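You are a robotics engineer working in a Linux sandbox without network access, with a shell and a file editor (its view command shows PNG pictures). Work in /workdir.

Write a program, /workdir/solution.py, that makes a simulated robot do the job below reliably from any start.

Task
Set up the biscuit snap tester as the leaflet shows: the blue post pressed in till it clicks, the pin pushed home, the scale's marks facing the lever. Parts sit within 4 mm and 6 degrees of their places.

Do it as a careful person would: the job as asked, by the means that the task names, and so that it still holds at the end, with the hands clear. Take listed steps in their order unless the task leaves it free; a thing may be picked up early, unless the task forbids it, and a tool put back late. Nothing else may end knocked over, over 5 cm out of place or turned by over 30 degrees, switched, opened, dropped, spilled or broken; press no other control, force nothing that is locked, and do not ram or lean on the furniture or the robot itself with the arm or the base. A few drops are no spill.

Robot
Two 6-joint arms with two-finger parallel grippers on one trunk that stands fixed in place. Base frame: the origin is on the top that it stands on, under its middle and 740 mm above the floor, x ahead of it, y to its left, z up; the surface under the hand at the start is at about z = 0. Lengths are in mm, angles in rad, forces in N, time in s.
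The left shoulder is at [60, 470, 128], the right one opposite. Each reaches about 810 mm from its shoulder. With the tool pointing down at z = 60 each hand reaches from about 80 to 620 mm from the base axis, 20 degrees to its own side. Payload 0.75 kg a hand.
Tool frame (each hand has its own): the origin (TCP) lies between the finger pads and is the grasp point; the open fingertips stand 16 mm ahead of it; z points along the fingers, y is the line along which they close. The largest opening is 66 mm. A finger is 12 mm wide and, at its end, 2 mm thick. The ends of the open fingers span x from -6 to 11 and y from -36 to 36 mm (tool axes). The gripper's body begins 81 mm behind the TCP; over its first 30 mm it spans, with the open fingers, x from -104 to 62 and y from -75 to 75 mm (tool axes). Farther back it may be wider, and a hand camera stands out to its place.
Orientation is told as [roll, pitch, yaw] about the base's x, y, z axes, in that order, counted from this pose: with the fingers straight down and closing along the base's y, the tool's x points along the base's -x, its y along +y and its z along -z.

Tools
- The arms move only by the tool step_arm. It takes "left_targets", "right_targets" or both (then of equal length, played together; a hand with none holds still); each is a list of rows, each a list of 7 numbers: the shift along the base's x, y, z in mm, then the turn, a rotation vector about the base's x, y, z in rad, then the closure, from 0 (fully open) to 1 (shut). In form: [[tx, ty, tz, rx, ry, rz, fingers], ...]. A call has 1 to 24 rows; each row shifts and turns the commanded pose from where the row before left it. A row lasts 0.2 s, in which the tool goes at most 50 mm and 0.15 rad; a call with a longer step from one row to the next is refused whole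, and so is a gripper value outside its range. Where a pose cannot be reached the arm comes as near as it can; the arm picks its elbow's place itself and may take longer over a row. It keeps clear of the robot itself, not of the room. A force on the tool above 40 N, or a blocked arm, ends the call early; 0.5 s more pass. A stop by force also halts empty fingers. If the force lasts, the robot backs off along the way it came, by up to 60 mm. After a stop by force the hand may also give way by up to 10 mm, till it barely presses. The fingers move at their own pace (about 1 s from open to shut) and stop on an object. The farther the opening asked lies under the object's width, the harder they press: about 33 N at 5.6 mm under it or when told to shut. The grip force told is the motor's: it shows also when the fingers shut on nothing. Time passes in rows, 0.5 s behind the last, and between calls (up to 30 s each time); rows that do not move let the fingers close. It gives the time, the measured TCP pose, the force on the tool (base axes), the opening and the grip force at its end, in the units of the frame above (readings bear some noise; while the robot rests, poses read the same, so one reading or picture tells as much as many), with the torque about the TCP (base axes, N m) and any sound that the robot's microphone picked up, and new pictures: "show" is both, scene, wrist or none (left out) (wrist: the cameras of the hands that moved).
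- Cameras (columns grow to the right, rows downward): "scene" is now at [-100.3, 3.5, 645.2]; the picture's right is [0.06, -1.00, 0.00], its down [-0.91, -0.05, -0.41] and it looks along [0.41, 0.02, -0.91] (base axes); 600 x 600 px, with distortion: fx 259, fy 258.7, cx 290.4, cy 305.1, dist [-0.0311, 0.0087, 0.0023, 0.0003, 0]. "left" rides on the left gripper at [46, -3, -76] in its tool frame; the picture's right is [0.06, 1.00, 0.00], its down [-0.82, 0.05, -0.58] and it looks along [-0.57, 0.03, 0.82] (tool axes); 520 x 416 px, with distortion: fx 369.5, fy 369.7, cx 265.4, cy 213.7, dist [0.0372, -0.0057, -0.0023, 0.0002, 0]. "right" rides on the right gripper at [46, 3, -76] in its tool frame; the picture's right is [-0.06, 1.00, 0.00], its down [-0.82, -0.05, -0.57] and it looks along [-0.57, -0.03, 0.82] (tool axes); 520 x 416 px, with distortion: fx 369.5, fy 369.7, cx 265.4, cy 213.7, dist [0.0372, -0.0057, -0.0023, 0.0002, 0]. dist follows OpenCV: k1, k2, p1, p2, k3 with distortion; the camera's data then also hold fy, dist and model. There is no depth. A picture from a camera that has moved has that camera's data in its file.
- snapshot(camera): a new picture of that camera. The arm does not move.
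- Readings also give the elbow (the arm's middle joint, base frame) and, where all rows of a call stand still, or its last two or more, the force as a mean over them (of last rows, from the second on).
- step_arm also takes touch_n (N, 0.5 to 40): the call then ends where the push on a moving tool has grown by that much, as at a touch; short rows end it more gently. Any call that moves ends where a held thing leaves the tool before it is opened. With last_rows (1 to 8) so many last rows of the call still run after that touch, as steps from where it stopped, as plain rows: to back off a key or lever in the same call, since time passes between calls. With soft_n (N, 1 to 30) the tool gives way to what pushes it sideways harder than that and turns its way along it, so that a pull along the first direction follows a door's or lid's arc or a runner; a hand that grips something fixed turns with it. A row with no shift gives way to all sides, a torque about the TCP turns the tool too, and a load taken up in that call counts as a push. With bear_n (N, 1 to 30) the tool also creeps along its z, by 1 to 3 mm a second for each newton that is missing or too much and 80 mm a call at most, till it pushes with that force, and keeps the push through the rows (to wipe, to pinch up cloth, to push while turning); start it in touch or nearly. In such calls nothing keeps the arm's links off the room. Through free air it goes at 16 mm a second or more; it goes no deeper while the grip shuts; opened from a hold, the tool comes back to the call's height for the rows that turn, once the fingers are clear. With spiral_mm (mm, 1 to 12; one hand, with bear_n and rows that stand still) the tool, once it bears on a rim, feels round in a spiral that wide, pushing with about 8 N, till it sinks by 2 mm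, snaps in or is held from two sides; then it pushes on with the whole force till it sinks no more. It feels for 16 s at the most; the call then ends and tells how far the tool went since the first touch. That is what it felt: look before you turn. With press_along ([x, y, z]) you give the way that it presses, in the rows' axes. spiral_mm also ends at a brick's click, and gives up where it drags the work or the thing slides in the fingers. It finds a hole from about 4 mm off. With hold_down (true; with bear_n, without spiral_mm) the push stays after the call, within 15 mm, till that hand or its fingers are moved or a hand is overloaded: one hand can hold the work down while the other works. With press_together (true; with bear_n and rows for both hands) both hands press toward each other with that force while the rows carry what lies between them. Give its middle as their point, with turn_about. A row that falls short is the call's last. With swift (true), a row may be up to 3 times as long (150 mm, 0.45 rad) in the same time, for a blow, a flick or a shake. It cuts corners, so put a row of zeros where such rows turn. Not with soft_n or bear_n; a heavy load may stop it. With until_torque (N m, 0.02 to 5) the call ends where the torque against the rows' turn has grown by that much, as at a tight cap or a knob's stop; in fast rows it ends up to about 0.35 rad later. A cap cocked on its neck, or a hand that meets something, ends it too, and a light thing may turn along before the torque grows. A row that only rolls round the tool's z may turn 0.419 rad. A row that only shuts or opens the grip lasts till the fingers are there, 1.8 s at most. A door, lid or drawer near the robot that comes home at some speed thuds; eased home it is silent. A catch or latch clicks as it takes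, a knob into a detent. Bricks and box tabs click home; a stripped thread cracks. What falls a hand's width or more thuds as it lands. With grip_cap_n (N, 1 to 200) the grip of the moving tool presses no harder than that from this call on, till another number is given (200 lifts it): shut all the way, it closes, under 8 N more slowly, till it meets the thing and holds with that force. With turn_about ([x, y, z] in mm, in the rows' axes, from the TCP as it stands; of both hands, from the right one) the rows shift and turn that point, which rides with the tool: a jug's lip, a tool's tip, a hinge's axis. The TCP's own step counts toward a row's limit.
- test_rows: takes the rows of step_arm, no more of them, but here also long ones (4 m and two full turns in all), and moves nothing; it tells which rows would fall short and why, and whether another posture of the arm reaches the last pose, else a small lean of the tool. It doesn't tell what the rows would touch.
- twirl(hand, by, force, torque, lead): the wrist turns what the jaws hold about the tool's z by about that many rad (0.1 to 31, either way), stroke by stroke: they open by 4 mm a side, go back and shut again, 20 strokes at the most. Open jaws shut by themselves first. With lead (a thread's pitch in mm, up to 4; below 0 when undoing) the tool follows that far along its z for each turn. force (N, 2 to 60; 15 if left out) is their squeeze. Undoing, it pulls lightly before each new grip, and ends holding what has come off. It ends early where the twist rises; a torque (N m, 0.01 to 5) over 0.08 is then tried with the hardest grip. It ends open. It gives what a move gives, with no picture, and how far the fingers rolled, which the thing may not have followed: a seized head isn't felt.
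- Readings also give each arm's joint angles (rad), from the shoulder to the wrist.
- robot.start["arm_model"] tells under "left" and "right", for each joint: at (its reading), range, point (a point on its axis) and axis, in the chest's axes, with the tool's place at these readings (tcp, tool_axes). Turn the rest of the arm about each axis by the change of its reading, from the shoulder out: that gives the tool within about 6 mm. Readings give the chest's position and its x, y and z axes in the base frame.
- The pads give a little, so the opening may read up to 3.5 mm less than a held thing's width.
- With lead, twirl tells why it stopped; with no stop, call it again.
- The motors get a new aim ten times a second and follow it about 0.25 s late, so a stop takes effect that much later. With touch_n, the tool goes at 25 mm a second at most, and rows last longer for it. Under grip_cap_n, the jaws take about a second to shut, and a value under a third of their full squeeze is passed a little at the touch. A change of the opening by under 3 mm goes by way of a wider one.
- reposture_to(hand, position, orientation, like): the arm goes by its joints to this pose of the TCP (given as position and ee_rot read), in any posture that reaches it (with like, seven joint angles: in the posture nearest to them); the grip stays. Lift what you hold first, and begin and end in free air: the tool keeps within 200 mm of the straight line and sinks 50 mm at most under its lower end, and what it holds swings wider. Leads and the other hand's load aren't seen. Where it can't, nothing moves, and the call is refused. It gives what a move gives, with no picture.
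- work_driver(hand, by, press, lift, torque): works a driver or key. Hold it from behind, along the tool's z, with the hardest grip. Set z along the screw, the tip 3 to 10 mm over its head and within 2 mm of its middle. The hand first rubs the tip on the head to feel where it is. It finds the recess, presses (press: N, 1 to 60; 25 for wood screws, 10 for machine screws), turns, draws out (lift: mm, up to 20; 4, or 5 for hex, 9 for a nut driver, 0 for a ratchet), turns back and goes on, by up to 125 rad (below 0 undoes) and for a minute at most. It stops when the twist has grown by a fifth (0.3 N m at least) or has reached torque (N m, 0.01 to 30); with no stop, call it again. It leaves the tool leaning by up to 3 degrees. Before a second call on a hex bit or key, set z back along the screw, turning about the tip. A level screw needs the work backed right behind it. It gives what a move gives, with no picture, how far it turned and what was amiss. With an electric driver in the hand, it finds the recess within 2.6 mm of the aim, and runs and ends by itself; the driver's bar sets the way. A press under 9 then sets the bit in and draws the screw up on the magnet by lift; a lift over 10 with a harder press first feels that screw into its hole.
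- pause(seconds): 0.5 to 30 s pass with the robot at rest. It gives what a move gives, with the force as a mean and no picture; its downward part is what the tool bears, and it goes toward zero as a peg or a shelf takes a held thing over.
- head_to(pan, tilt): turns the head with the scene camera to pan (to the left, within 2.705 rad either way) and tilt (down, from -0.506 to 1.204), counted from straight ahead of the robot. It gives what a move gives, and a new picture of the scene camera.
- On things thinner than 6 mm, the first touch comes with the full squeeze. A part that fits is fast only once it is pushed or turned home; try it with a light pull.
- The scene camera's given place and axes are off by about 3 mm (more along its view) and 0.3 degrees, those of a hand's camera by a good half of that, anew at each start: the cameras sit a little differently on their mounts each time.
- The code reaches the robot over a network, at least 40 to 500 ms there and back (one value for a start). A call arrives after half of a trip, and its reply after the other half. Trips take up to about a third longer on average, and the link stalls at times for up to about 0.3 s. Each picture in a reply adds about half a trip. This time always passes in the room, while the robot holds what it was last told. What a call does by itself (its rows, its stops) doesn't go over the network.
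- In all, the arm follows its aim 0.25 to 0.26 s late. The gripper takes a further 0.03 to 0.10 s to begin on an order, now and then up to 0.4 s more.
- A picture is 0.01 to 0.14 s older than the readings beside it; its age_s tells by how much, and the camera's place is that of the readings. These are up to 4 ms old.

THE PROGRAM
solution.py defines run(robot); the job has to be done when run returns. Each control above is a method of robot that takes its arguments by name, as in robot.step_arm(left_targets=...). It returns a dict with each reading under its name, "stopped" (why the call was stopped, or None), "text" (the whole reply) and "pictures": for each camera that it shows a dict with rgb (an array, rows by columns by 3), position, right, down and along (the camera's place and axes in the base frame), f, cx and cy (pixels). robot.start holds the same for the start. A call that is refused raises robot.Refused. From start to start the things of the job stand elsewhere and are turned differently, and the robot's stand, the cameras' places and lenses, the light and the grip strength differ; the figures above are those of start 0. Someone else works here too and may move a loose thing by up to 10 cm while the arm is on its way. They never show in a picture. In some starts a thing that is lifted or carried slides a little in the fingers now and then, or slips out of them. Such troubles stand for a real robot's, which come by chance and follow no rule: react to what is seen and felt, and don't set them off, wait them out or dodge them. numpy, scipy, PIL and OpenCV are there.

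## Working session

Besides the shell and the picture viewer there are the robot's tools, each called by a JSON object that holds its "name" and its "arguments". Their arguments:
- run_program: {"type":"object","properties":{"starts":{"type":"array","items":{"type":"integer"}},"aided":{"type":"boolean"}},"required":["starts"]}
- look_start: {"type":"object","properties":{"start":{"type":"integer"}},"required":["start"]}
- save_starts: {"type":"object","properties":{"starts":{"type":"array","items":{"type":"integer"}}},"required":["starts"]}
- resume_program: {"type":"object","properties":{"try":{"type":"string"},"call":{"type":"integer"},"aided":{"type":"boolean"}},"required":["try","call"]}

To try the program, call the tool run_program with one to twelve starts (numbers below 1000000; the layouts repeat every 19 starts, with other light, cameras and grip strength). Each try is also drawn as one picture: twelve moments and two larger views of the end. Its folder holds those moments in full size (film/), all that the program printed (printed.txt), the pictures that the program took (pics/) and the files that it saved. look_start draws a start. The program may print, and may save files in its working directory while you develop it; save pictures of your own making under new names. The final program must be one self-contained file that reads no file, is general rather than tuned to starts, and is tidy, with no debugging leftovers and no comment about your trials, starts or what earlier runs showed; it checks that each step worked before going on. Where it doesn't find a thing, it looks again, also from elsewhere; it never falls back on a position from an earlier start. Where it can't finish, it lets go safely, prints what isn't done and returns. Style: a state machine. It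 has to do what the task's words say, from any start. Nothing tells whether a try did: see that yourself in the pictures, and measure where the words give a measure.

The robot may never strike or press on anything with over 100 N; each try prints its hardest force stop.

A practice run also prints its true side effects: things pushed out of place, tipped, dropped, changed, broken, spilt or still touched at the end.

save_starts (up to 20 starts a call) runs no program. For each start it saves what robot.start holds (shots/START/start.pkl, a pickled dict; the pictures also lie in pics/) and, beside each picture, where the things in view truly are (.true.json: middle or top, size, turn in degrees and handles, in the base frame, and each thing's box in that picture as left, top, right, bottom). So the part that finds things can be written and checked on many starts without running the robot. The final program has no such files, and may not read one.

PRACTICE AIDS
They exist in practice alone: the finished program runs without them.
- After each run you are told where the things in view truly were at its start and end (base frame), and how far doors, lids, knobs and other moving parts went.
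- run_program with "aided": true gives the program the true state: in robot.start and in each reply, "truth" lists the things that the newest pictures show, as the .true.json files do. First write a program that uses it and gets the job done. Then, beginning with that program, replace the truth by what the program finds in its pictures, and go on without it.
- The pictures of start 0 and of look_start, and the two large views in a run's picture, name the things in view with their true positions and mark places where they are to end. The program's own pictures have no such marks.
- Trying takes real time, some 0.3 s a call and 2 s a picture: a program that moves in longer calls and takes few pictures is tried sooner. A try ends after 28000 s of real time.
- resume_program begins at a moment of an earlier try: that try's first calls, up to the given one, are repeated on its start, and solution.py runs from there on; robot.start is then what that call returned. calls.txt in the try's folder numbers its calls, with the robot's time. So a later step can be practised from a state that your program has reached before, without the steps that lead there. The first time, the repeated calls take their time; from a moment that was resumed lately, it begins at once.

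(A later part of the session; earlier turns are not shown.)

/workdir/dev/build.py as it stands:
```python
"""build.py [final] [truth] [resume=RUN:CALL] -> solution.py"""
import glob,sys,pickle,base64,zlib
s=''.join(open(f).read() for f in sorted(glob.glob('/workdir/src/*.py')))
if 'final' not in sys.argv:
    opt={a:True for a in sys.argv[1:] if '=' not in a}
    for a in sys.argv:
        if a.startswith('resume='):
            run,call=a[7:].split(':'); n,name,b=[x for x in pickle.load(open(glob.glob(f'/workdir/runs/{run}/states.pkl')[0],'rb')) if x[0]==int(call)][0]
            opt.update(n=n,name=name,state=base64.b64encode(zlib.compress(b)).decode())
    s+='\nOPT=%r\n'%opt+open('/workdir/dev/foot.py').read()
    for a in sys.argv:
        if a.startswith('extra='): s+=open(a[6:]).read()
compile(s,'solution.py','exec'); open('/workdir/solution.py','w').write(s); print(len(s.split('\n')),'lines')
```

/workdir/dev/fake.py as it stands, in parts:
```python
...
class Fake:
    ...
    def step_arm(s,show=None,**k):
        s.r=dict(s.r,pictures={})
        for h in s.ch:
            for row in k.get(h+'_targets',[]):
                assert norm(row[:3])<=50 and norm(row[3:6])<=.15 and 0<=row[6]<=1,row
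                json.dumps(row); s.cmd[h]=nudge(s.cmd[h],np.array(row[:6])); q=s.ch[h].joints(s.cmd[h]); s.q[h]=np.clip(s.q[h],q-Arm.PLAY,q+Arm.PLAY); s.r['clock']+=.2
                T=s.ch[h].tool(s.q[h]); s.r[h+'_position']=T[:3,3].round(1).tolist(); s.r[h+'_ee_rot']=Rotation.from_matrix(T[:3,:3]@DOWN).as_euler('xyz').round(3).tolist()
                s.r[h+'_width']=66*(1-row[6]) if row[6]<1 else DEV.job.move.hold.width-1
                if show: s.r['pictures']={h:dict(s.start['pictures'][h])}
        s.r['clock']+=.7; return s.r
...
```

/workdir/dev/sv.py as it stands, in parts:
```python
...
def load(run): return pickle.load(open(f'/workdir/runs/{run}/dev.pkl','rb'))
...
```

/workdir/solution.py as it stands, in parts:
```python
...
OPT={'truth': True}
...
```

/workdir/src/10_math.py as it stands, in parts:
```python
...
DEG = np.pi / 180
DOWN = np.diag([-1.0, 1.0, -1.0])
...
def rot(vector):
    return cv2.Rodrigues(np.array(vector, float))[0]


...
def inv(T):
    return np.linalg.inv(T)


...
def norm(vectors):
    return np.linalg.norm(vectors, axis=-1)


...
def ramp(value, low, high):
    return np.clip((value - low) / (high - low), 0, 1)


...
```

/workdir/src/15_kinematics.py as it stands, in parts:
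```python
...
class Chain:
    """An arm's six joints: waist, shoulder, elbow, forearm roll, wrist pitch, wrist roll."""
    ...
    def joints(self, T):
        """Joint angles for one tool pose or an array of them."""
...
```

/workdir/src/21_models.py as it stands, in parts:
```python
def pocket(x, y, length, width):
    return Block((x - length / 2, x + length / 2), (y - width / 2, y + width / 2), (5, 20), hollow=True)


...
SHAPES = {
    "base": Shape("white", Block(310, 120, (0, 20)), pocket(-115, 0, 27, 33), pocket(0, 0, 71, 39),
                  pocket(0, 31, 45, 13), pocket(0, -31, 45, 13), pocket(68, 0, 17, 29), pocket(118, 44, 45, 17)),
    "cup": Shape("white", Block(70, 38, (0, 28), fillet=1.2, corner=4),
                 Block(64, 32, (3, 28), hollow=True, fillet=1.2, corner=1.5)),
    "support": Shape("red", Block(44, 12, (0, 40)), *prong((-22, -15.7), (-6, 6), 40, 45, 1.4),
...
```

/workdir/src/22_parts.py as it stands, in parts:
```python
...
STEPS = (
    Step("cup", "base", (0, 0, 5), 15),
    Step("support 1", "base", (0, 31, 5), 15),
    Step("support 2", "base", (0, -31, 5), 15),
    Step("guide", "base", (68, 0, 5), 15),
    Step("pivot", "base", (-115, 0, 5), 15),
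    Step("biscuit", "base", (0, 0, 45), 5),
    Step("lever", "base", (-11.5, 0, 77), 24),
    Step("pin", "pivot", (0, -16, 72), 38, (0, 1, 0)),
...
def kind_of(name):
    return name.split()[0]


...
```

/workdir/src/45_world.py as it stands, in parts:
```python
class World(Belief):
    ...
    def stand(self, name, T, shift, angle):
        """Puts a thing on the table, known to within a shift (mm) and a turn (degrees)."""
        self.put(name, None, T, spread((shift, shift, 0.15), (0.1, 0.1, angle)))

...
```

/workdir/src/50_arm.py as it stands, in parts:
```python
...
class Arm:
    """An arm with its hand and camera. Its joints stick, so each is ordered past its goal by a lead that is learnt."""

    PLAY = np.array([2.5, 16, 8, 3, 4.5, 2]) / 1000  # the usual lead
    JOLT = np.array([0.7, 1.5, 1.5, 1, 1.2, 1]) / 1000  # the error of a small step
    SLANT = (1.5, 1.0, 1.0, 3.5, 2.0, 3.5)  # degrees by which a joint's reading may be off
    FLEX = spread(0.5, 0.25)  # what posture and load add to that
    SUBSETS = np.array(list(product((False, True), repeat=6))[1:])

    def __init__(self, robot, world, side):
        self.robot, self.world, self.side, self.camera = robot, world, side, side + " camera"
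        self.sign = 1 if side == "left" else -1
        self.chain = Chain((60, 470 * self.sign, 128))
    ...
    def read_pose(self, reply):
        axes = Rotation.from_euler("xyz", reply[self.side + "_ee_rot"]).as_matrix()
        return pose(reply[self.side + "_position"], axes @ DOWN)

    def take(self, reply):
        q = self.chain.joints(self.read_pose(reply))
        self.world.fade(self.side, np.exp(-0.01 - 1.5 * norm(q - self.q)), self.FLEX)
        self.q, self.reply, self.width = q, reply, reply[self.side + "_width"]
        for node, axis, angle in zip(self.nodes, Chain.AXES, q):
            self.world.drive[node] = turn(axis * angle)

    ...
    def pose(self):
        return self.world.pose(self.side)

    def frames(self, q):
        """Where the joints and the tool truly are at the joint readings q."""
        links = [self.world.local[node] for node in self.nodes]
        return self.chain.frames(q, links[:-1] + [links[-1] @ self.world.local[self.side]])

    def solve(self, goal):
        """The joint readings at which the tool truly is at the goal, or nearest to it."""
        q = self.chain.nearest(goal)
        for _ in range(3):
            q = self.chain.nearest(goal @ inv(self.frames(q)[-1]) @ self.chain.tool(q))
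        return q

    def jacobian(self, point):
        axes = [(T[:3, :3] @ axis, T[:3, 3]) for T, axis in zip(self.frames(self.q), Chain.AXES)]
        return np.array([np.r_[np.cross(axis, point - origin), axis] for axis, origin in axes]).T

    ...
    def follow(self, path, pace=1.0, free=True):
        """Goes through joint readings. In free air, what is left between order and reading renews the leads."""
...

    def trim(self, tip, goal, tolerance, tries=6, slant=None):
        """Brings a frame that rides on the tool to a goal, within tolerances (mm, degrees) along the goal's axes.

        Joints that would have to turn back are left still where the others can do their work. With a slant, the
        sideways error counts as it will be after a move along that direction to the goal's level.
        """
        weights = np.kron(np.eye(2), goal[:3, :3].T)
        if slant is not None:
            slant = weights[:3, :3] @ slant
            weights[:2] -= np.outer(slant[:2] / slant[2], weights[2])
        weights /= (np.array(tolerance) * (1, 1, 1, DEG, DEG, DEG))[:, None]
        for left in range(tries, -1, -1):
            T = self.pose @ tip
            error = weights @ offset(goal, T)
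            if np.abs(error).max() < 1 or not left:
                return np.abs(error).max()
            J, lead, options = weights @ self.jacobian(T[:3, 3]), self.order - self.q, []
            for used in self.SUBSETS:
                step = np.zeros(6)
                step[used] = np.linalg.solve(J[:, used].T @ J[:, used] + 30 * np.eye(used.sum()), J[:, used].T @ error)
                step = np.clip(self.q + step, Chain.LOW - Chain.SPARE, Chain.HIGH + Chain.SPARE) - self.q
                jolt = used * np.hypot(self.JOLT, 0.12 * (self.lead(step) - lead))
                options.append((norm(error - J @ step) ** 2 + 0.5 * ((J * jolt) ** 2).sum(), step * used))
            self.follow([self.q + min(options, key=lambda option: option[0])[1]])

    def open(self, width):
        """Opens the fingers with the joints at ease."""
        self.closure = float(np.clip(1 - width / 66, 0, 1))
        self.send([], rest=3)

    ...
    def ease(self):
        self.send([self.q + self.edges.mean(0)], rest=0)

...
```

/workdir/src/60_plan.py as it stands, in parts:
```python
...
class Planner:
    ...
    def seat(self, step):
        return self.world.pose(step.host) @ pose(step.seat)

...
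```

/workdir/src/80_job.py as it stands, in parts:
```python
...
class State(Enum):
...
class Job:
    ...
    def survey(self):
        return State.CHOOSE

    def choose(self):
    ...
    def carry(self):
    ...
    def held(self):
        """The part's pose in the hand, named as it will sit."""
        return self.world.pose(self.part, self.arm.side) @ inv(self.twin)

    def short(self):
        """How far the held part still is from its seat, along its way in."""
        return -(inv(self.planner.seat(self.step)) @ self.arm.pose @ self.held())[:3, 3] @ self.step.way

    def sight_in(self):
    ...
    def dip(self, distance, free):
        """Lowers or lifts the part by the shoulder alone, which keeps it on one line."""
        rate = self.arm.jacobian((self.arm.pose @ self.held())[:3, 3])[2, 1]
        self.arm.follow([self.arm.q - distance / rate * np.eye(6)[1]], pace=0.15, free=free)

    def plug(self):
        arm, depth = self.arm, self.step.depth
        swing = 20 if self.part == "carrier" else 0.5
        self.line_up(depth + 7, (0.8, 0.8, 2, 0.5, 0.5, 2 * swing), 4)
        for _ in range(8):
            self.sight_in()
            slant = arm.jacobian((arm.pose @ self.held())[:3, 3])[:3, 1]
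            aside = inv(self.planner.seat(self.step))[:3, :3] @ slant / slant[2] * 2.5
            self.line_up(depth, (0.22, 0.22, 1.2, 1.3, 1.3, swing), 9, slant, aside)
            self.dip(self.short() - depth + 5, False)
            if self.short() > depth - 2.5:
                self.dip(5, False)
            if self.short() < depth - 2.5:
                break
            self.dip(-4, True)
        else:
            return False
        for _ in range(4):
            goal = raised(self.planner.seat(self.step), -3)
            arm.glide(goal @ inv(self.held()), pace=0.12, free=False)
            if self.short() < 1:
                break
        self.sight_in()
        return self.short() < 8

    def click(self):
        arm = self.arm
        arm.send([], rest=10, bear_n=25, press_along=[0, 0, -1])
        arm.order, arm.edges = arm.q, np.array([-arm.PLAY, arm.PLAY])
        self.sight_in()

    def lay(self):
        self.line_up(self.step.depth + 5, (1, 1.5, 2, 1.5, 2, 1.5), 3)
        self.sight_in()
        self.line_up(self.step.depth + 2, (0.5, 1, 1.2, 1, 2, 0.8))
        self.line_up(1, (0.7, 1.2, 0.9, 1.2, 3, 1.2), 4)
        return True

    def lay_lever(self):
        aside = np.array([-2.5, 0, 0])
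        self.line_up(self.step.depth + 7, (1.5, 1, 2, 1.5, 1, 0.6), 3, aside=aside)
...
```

View /workdir/pics/m.png

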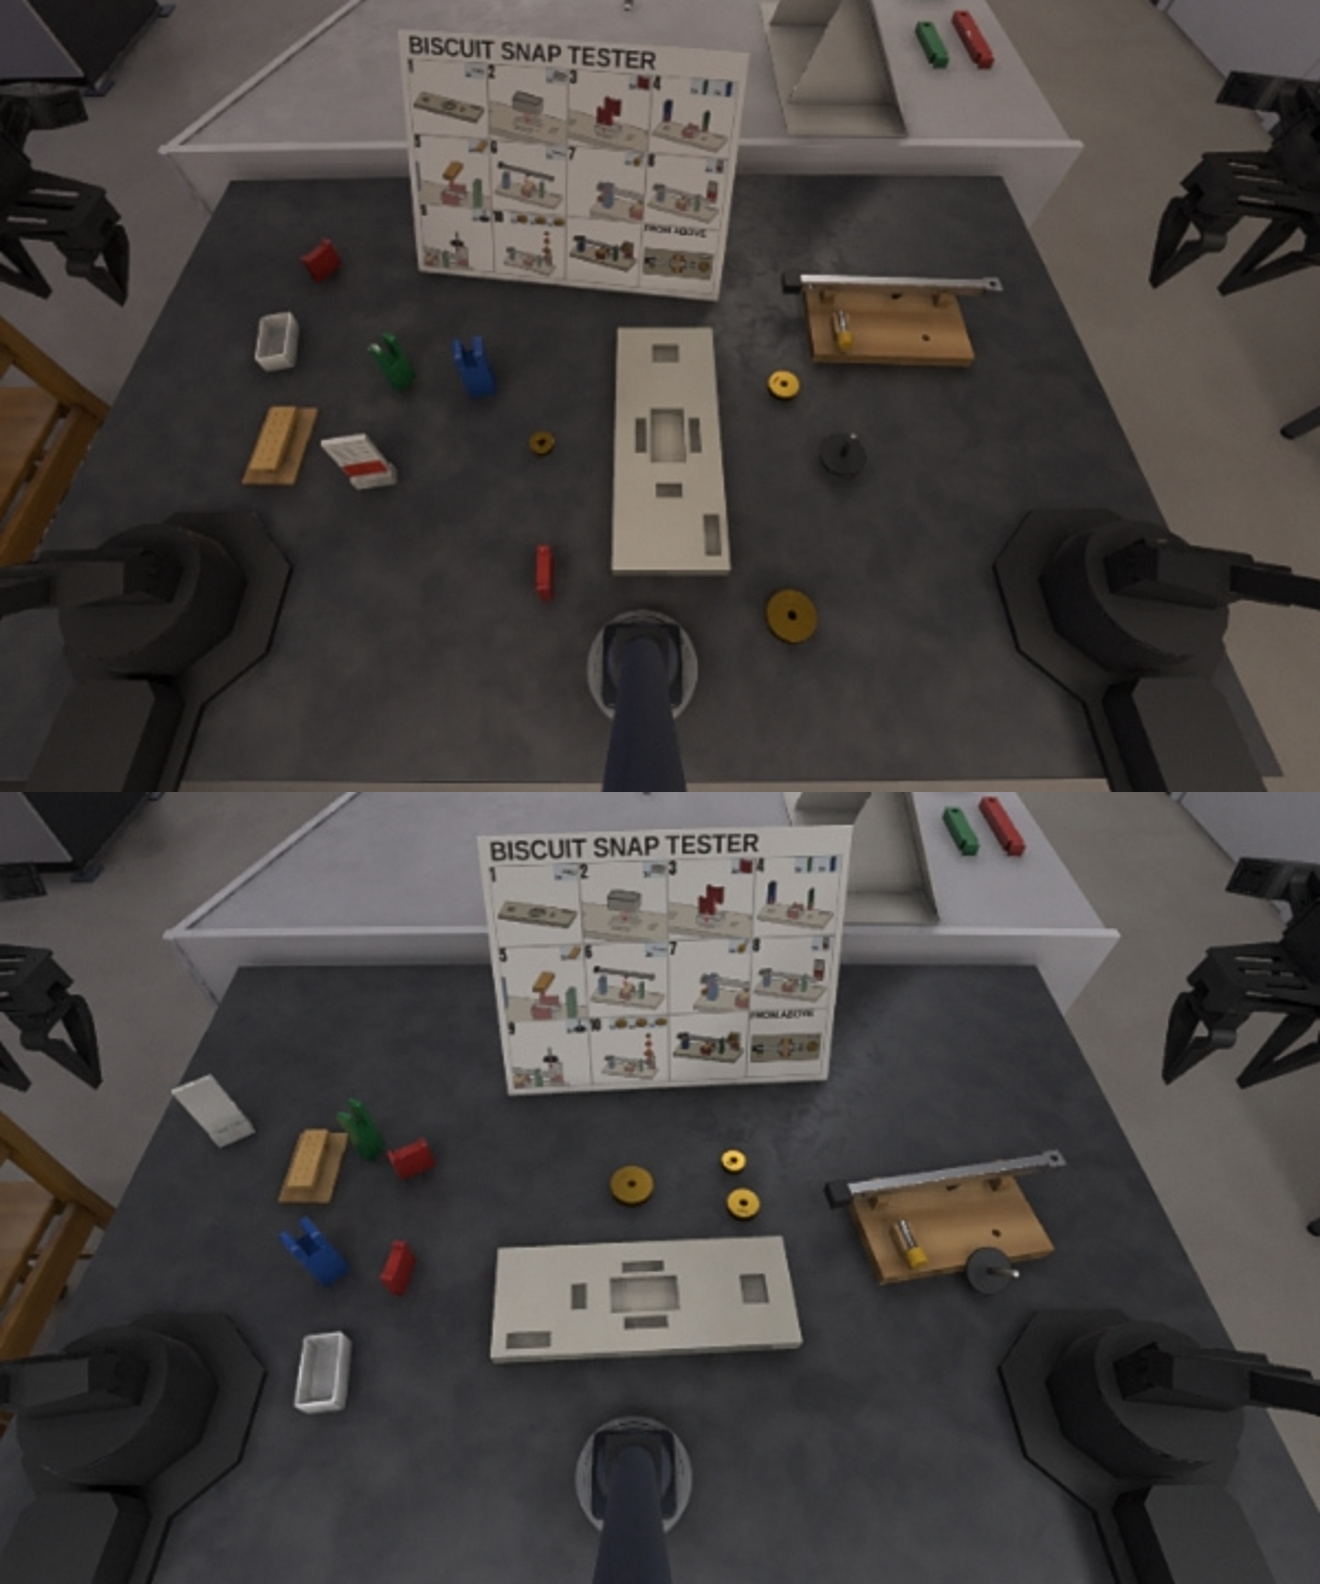

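```bash
cd /workdir && cat > dev/a.py <<'E'
from lib import *
ch=Chain((60,470,128))
for f in('tri16','tri17','tri18'):
    D=pickle.load(open(f'/workdir/data/{f}.pkl','rb'))
    if f=='tri16': print({k:v for k,v in D[5][1].items() if k not in('pictures','text','truth') and 'right' not in k})
    A=[];B=[]
    for qc,r in D:
        T=pose(r['left_position'],Rotation.from_euler('xyz',r['left_ee_rot']).as_matrix()@DOWN); q=ch.joints(T)
        fr=ch.frames(q,ch.links); J=np.array([np.r_[np.cross(F[:3,:3]@a,T[:3,3]-F[:3,3])/1000,F[:3,:3]@a] for F,a in zip(fr,Chain.AXES)]).T
        w=np.r_[r.get('left_mean force',r['left_wrist_force']),r['left_wrist_torque']]
        A.append(np.array(qc)-q);B.append(-J.T@w)
    A=np.array(A);B=np.array(B)
    for j in range(6):
        p=np.polyfit(A[:,j],B[:,j],1); print(f,j,'Kp %.1f off %.2f resid %.3f  range lead %.1f..%.1f tau %.2f..%.2f corr %.2f'%(p[0],p[1],np.std(B[:,j]-np.polyval(p,A[:,j])),A[:,j].min()*1e3,A[:,j].max()*1e3,B[:,j].min(),B[:,j].max(),np.corrcoef(A[:,j],B[:,j])[0,1]))
E
python3 dev/a.py
```

```text
{'stopped': None, 'clock': 16.6, 'left_position': [250.4, 55.6, 83.9], 'left_ee_rot': [-0.049, 0.0, -1.609], 'left_wrist_force': [1.3, -0.7, -2.6], 'left_wrist_torque': [-0.22, -0.19, -0.04], 'left_width': 65.9, 'left_gripper_force': 0.0, 'left_joint angles': [1.121, 0.417, 0.0, 1.475, 0.045, 1.274, -0.503], 'left_elbow': [134.6, 311.7, 380.4], "left joints allow a turn about the tool's z of": [2.443, -3.491], 'chest position': [-0.2, -0.1, 128.1], 'chest axes': [[1.0, 0.0, 0.0], [0.0, 1.0, 0.0], [0.0, 0.0, 1.0]], 'head pan, tilt': [-0.077, 0.995]}
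tri16 0 Kp -1.0 off 2.22 resid 0.236  range lead 2132.2..2309.4 tau -0.45..0.59 corr -0.20
tri16 1 Kp 108.6 off 0.62 resid 0.520  range lead -32.0..10.6 tau -2.79..2.16 corr 0.95
tri16 2 Kp 174.6 off 0.30 resid 0.958  range lead -14.2..13.0 tau -2.93..2.62 corr 0.79
tri16 3 Kp -0.6 off 0.02 resid 0.191  range lead -92.7..166.5 tau -0.38..0.32 corr -0.22
tri16 4 Kp 20.2 off 0.40 resid 0.421  range lead -21.2..0.5 tau -0.75..1.25 corr 0.25
tri16 5 Kp -0.1 off -0.08 resid 0.039  range lead -1168.1..-887.4 tau -0.08..0.08 corr -0.14
tri17 0 Kp -0.6 off 1.17 resid 0.221  range lead 2102.0..2276.4 tau -0.51..0.56 corr -0.12
tri17 1 Kp 96.7 off -0.08 resid 0.421  range lead -20.1..16.0 tau -2.24..1.77 corr 0.95
tri17 2 Kp 130.7 off -0.10 resid 0.720  range lead -11.0..16.4 tau -2.82..1.74 corr 0.81
tri17 3 Kp -0.2 off -0.02 resid 0.183  range lead -99.2..165.5 tau -0.38..0.34 corr -0.09
tri17 4 Kp 26.7 off 0.67 resid 0.277  range lead -28.5..-9.6 tau -0.94..0.62 corr 0.51
tri17 5 Kp -0.0 off -0.01 resid 0.048  range lead -1367.9..-1097.3 tau -0.09..0.08 corr -0.01
tri18 0 Kp -0.6 off 1.45 resid 0.282  range lead 2134.1..2310.1 tau -0.43..0.74 corr -0.11
tri18 1 Kp 111.6 off 0.65 resid 0.621  range lead -30.6..10.8 tau -2.81..2.09 corr 0.93
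tri18 2 Kp 154.7 off 0.18 resid 1.124  range lead -14.5..10.2 tau -3.30..2.58 corr 0.73
tri18 3 Kp -0.5 off 0.01 resid 0.180  range lead -93.9..164.8 tau -0.29..0.34 corr -0.21
tri18 4 Kp 0.4 off 0.02 resid 0.603  range lead -19.8..-0.9 tau -1.69..1.13 corr 0.00
tri18 5 Kp -0.1 off -0.07 resid 0.040  range lead -882.7..-610.6 tau -0.08..0.08 corr -0.18
```

```bash
cd /workdir && sed -i 's/A.append(np.array(qc)-q)/A.append(np.array(qc)*[-1,1,1,-1,1,-1]-q)/; /if f==.tri16/d; s/for j in range(6):/for j in (0,3,5):/' dev/a.py && python3 dev/a.py; dev/lg 008_start11 30 75 | grep -v see#
```

```text
tri16 0 Kp 49.7 off 0.40 resid 0.201  range lead -14.3..-2.8 tau -0.45..0.59 corr 0.55
tri16 3 Kp 37.5 off -0.73 resid 0.130  range lead 12.6..27.3 tau -0.38..0.32 corr 0.75
tri16 5 Kp 3.0 off 0.04 resid 0.038  range lead -23.3..-6.0 tau -0.08..0.08 corr 0.29
tri17 0 Kp 36.5 off 0.26 resid 0.210  range lead -12.1..-3.1 tau -0.51..0.56 corr 0.34
tri17 3 Kp 34.6 off -0.70 resid 0.110  range lead 11.4..26.9 tau -0.38..0.34 corr 0.80
tri17 5 Kp 5.6 off 0.08 resid 0.045  range lead -22.7..-9.2 tau -0.09..0.08 corr 0.35
tri18 0 Kp 47.4 off 0.43 resid 0.255  range lead -12.9..-4.1 tau -0.43..0.74 corr 0.44
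tri18 3 Kp 28.5 off -0.57 resid 0.144  range lead 11.2..29.8 tau -0.29..0.34 corr 0.62
tri18 5 Kp 4.0 off 0.06 resid 0.036  range lead -24.0..-5.3 tau -0.08..0.08 corr 0.46
36 trim 9 calls 4.1 [.8 -.2 3.8 0 -.2 .2] -> [.4 .7 -1 -.3 -.2 -.1]
37 push [0 12.2 0 0 0 0] miss [-.3 -7.8 -3.5 1.5 .7 -.6] F [-2.88, 6.83, 4.16] at [-.1 1.5 15.2 -.4 -.2 -.1]
38 push [0 9.4 0 0 0 0] miss [-.2 -8.7 -.6 2.4 -2.8 -.7] F [-.75, 2.24, 6.78] at [-.8 2.1 15.1 -.3 0 -.1]
49 trim 9 calls 1.2 [-1.4 1.7 -1.5 -.4 .3 -.2] -> [-.3 .1 1.4 -.2 .3 .1]
50 push [0 16.7 0 0 0 0] miss [.9 -9.4 -.4 -.9 -2.5 1.1] F [-1.71, 5.26, 5.51] at [-.7 .4 15.1 -.4 .1 .1]
51 push [0 9.4 0 0 0 0] miss [0 -9.4 0 0 0 0] F [-1.9, 5.58, 5.45] at [-.7 .4 15.1 -.4 .1 .1]
62 trim 9 calls 2.0 [-1 1 .4 -.2 .3 0] -> [0 -.3 1 -.6 .3 -.1]
63 push [0 16 0 0 0 0] miss [-.5 -9.2 -.9 .4 -.8 -.6] F [-3.45, 8.29, 2.99] at [.1 0 15.2 -.9 .2 -.1]
64 push [0 9.4 0 0 0 0] miss [.3 -8.1 -2.3 -1.5 3.5 -1.4] F [-.92, 3.97, 4.87] at [.3 -.2 15.1 -1 .1 0]
75 trim 9 calls 7.3 [.6 .1 1.2 -.8 .1 0] -> [-1.6 1 .6 -1 .6 -.1]
```

```bash
cd /workdir && python3 - <<'E'
import re
def sub(f,a,b,n=1):
    s=open(f).read(); assert a in s,(f,a); open(f,'w').write(s.replace(a,b) if n==0 else s.replace(a,b,n))
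sub('src/21_models.py','(5, 20), hollow','(8, 20), hollow')
f='src/22_parts.py'
sub(f,', 5), 15),',', 8), 12),',0); sub(f,'(0, 0, 45), 5)','(0, 0, 48), 5)'); sub(f,'(-11.5, 0, 77)','(-11.5, 0, 80)')
f='src/50_arm.py'
sub(f,'''        q = self.chain.joints(self.read_pose(reply))
        self.world.fade''','''        q = self.read_joints(reply)
        self.world.fade''')
sub(f,'''    def take(self, reply):''','''    def read_joints(self, reply):
        """The joint angles that best suit both the read angles and the read pose."""
        T = self.read_pose(reply)
        q = self.chain.joints(T)
        angles = np.delete(reply[self.side + "_joint angles"], 2) * np.where([1, 0, 0, 1, 0, 1], -self.sign, 1)
        J = self.jacobian(T[:3, 3], q) / np.repeat([130, 1.4], 3)[:, None]
        return q + np.linalg.solve(J.T @ J + np.eye(6), angles - q) if norm(angles - q) < 0.05 else angles

    def take(self, reply):''')
sub(f,'''    def jacobian(self, point):
        axes = [(T[:3, :3] @ axis, T[:3, 3]) for T, axis in zip(self.frames(self.q), Chain.AXES)]''','''    def jacobian(self, point, q=None):
        axes = [(T[:3, :3] @ axis, T[:3, 3]) for T, axis in zip(self.frames(self.q if q is None else q), Chain.AXES)]''')
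sub(f,'''    PLAY = np.array([2.5, 16, 8, 3, 4.5, 2]) / 1000  # the usual lead
''','''    PLAY = np.array([2.5, 19, 8, 3, 4.5, 2]) / 1000  # the usual lead
    STIFFNESS = np.array([50, 105, 120, 35, 30, 8]) * 1000  # N mm for each rad beyond it
''')
sub(f,'''    def trim(self,''','''    def press(self, tip, goal, force):
        """Takes a frame that rides on the tool slowly to a goal, and leans on it there with a force."""
        give = self.jacobian(goal[:3, 3])[:3].T @ force / self.STIFFNESS
        self.follow([self.solve(goal @ inv(tip)) + give], pace=0.12, free=False)

    def trim(self,''')
f='src/80_job.py'
s=open(f).read(); a=s.index('    def plug(self):'); b=s.index('    def lay(self):')
s=s[:a]+'''    def plug(self):
        """Tilted and set off, the part dips one corner into its pocket, slides to the pocket's corner and rights itself."""
        arm, depth, foot = self.arm, self.step.depth, SHAPES[kind_of(self.part)].high * (1, 1, 0)
        if self.part == "carrier":
            foot = np.array([2.8, 2.8, 0])
        swing = 20 if self.part == "carrier" else 0.5
        inward = np.sign(carry(inv(self.planner.seat(self.step)), arm.chain.shoulder)) * (1, 1, 0)
        for way in inward * [(1, 1, 0), (1, 1, 0), (1, -1, 0), (-1, 1, 0), (-1, -1, 0)]:
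            tip = pose(way * foot)
            tilt = np.cross(Z, way * np.clip(0.55 / (foot + 0.01), 3 * DEG, 7 * DEG))

            def aim(inset, height, share=1.0):
                return self.planner.seat(self.step) @ tip @ pose(height * Z - inset * way, rot(share * tilt))

            def height():
                return (inv(self.planner.seat(self.step)) @ arm.pose @ self.held() @ tip)[2, 3]

            inset = min(2.0, 0.4 * foot[0])
            arm.trim(self.held() @ tip, aim(inset, depth + 7), (1.5, 1.5, 2, 1, 1, 2 * swing), 3)
            self.sight_in()
            slant = arm.jacobian(aim(0, depth)[:3, 3])[:3, 1]
            above = pose(3 * slant / slant[2]) @ aim(inset, depth)
            arm.trim(self.held() @ tip, above, (0.7, 0.7, 1.5, 1, 1, swing), 5, slant)
            self.dip(height() - depth + 4, False)
            if height() > depth:
                self.dip(height() - depth + 4, False)
            for k in range(7):
                share = ramp(depth - height(), 7, 2.5)
                force = self.planner.seat(self.step)[:3, :3] @ (way * (0.3 + 1.7 * share) - Z * (2 + 0.5 * k))
                arm.press(self.held() @ tip, aim(-0.5 * share, max(height() - 3, 0), min(share, max(1.5 - 0.5 * k, 0))), force)
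                if self.short() < 0.8 or (k >= 3 and self.short() > depth - 2.5):
                    break
            if self.short() < depth - 2.5:
                self.sight_in()
                return True
            arm.ease()
            self.dip(-8, True)
        return False

    def click(self):
        for force in (8, 12, 16, 20, 24):
            if self.arm.reply.get("heard"):
                break
            self.arm.press(self.held(), self.planner.seat(self.step), -force * Z)
        self.sight_in()

'''+s[b:]
open(f,'w').write(s)
sub('dev/foot.py','''    return State.CHOOSE
if OPT''','''    if 'leaflet' not in s.world.rows: s.world.stand('leaflet',pose((587,90,0),rot(-98*DEG*Z)),3,1)
    return State.CHOOSE
if OPT''')
open('dev/x5.py','w').write('STEPS=STEPS[:5]\n')
E
cat > dev/ed.py <<'E'
def sub(f,a,b,n=1):
    f='/workdir/'+f if '/' in f else __import__('glob').glob('/workdir/src/%s*'%f)[0]
    s=open(f).read(); assert a in s,(f,a); open(f,'w').write(s.replace(a,b) if n==0 else s.replace(a,b,n))
def between(f,a,b,new):
    f='/workdir/'+f if '/' in f else __import__('glob').glob('/workdir/src/%s*'%f)[0]
    s=open(f).read(); i=s.index(a); j=s.index(b,i+1) if b else len(s); open(f,'w').write(s[:i]+new+s[j:])
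E
python3 - <<'E'
import sys; sys.path.insert(0,'/workdir/dev')
from ed import *
sub('dev/fake.py',"s.r[h+'_width']=","s.r[h+'_joint angles']=np.insert(s.q[h]*np.where([1,0,0,1,0,1],-1 if h=='left' else 1,1),2,0).round(3).tolist(); s.r[h+'_width']=")
E
python3 dev/build.py truth extra=dev/x5.py && python3 dev/fake.py 2 && tail -22 /tmp/fk/log.txt | cut -c1-200
```

```text
1617 lines
The tester is set up.
calls 132 pics 37 sim 226.4999999999969 cpu 8 real 5
 117   201    see#46 p33 base  sc 0.95 sur 0 len 411 [0. 0. 0. 0. 0. 0.] 0.0s
 117   201    see#47 p33 pivot  sc 0.95 sur 0 len 1291 [0. 0. 0. 0. 0. 0.] 0.0s
 118   203   trim 1 calls 0.1 [-1.3 -1.3  2.3 -0.3  0.4 -0.2] -> [-0.  -0.1 -0.   0.1 -0.   0. ]
 119   205   push [ 0. 15.  0.  0.  0.  0.] miss [-0.1 -6.   0.2  0.2 -0.   0.2] F None at [ 1.7  1.7 12.3  2.8 -2.6 -0. ]
 120   207   push [-8.2 -1.4 43.6 -6.3 -4.6 -0.7] miss [ 0.1 -0.1 -0.1  0.3 -0.2 -0.1] F None at [-8.4 -9.6  0.8  1.5 -0.9 -0.3]
 121   208    see#48 p34 base  sc 0.95 sur 0 len 527 [0. 0. 0. 0. 0. 0.] 0.0s
 121   208    see#49 p34 pivot  sc 0.95 sur 0 len 1250 [0. 0. 0. 0. 0. 0.] 0.0s
 122   211   push [ 18.   95.1 -77.9 -20.5  63.   23.2] miss [-0.6 -5.7  2.4  0.5 -1.4 -0.6] F None at [ -9.6  -6.6 -19.   -1.6   2.5  -0. ]
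 123   213   push [ 0.6 23.4  4.9  0.3 -5.6  0. ] miss [-0.7 -5.8  0.2 -0.1 -0.4  0.1] F None at [-12.1  -8.  -28.3  -2.    3.3  -0. ]
 124   215   push [ 0.7 23.5  8.  -0.7 -2.2  0.3] miss [-0.7 -5.8  0.1  0.6 -0.5 -0.3] F None at [-16.5 -10.5 -38.2  -2.7   4.4  -0. ]
 125   217   push [ 0.7 23.4  7.8 -1.5 -2.   1. ] miss [-0.6 -6.   0.2  0.5 -0.1 -0.9] F None at [-21.2 -13.4 -47.8  -3.4   5.6  -0. ]
 126   219   push [ 0.6 23.6  7.5 -1.3 -2.3  1.8] miss [-0.7 -5.8  0.1  0.4 -0.1 -0.9] F None at [-25.7 -16.3 -57.4  -4.1   6.7  -0.1]
 127   220    see#50 p35 base  sc 0.95 sur 0 len 340 [0. 0. 0. 0. 0. 0.] 0.0s
 127   220    see#51 p35 pivot  sc 0.95 sur 0 len 878 [0. 0. 0. 0. 0. 0.] 0.0s
 127   220 RELEASE pivot left
 129   222   open 39.0 39.0
 131   226 CHECK pivot left
 132   226    see#52 p36 base  sc 0.95 sur 0 len 517 [0. 0. 0. 0. 0. 0.] 0.0s
 132   226    see#53 p36 pivot  sc 0.95 sur 0 len 1112 [0. 0. 0. 0. 0. 0.] 0.0s
 132   226   seat [0. 0. 0. 0. 0. 0.]
 132   226 CHOOSE pivot left
 132   226 FINISH  left
```

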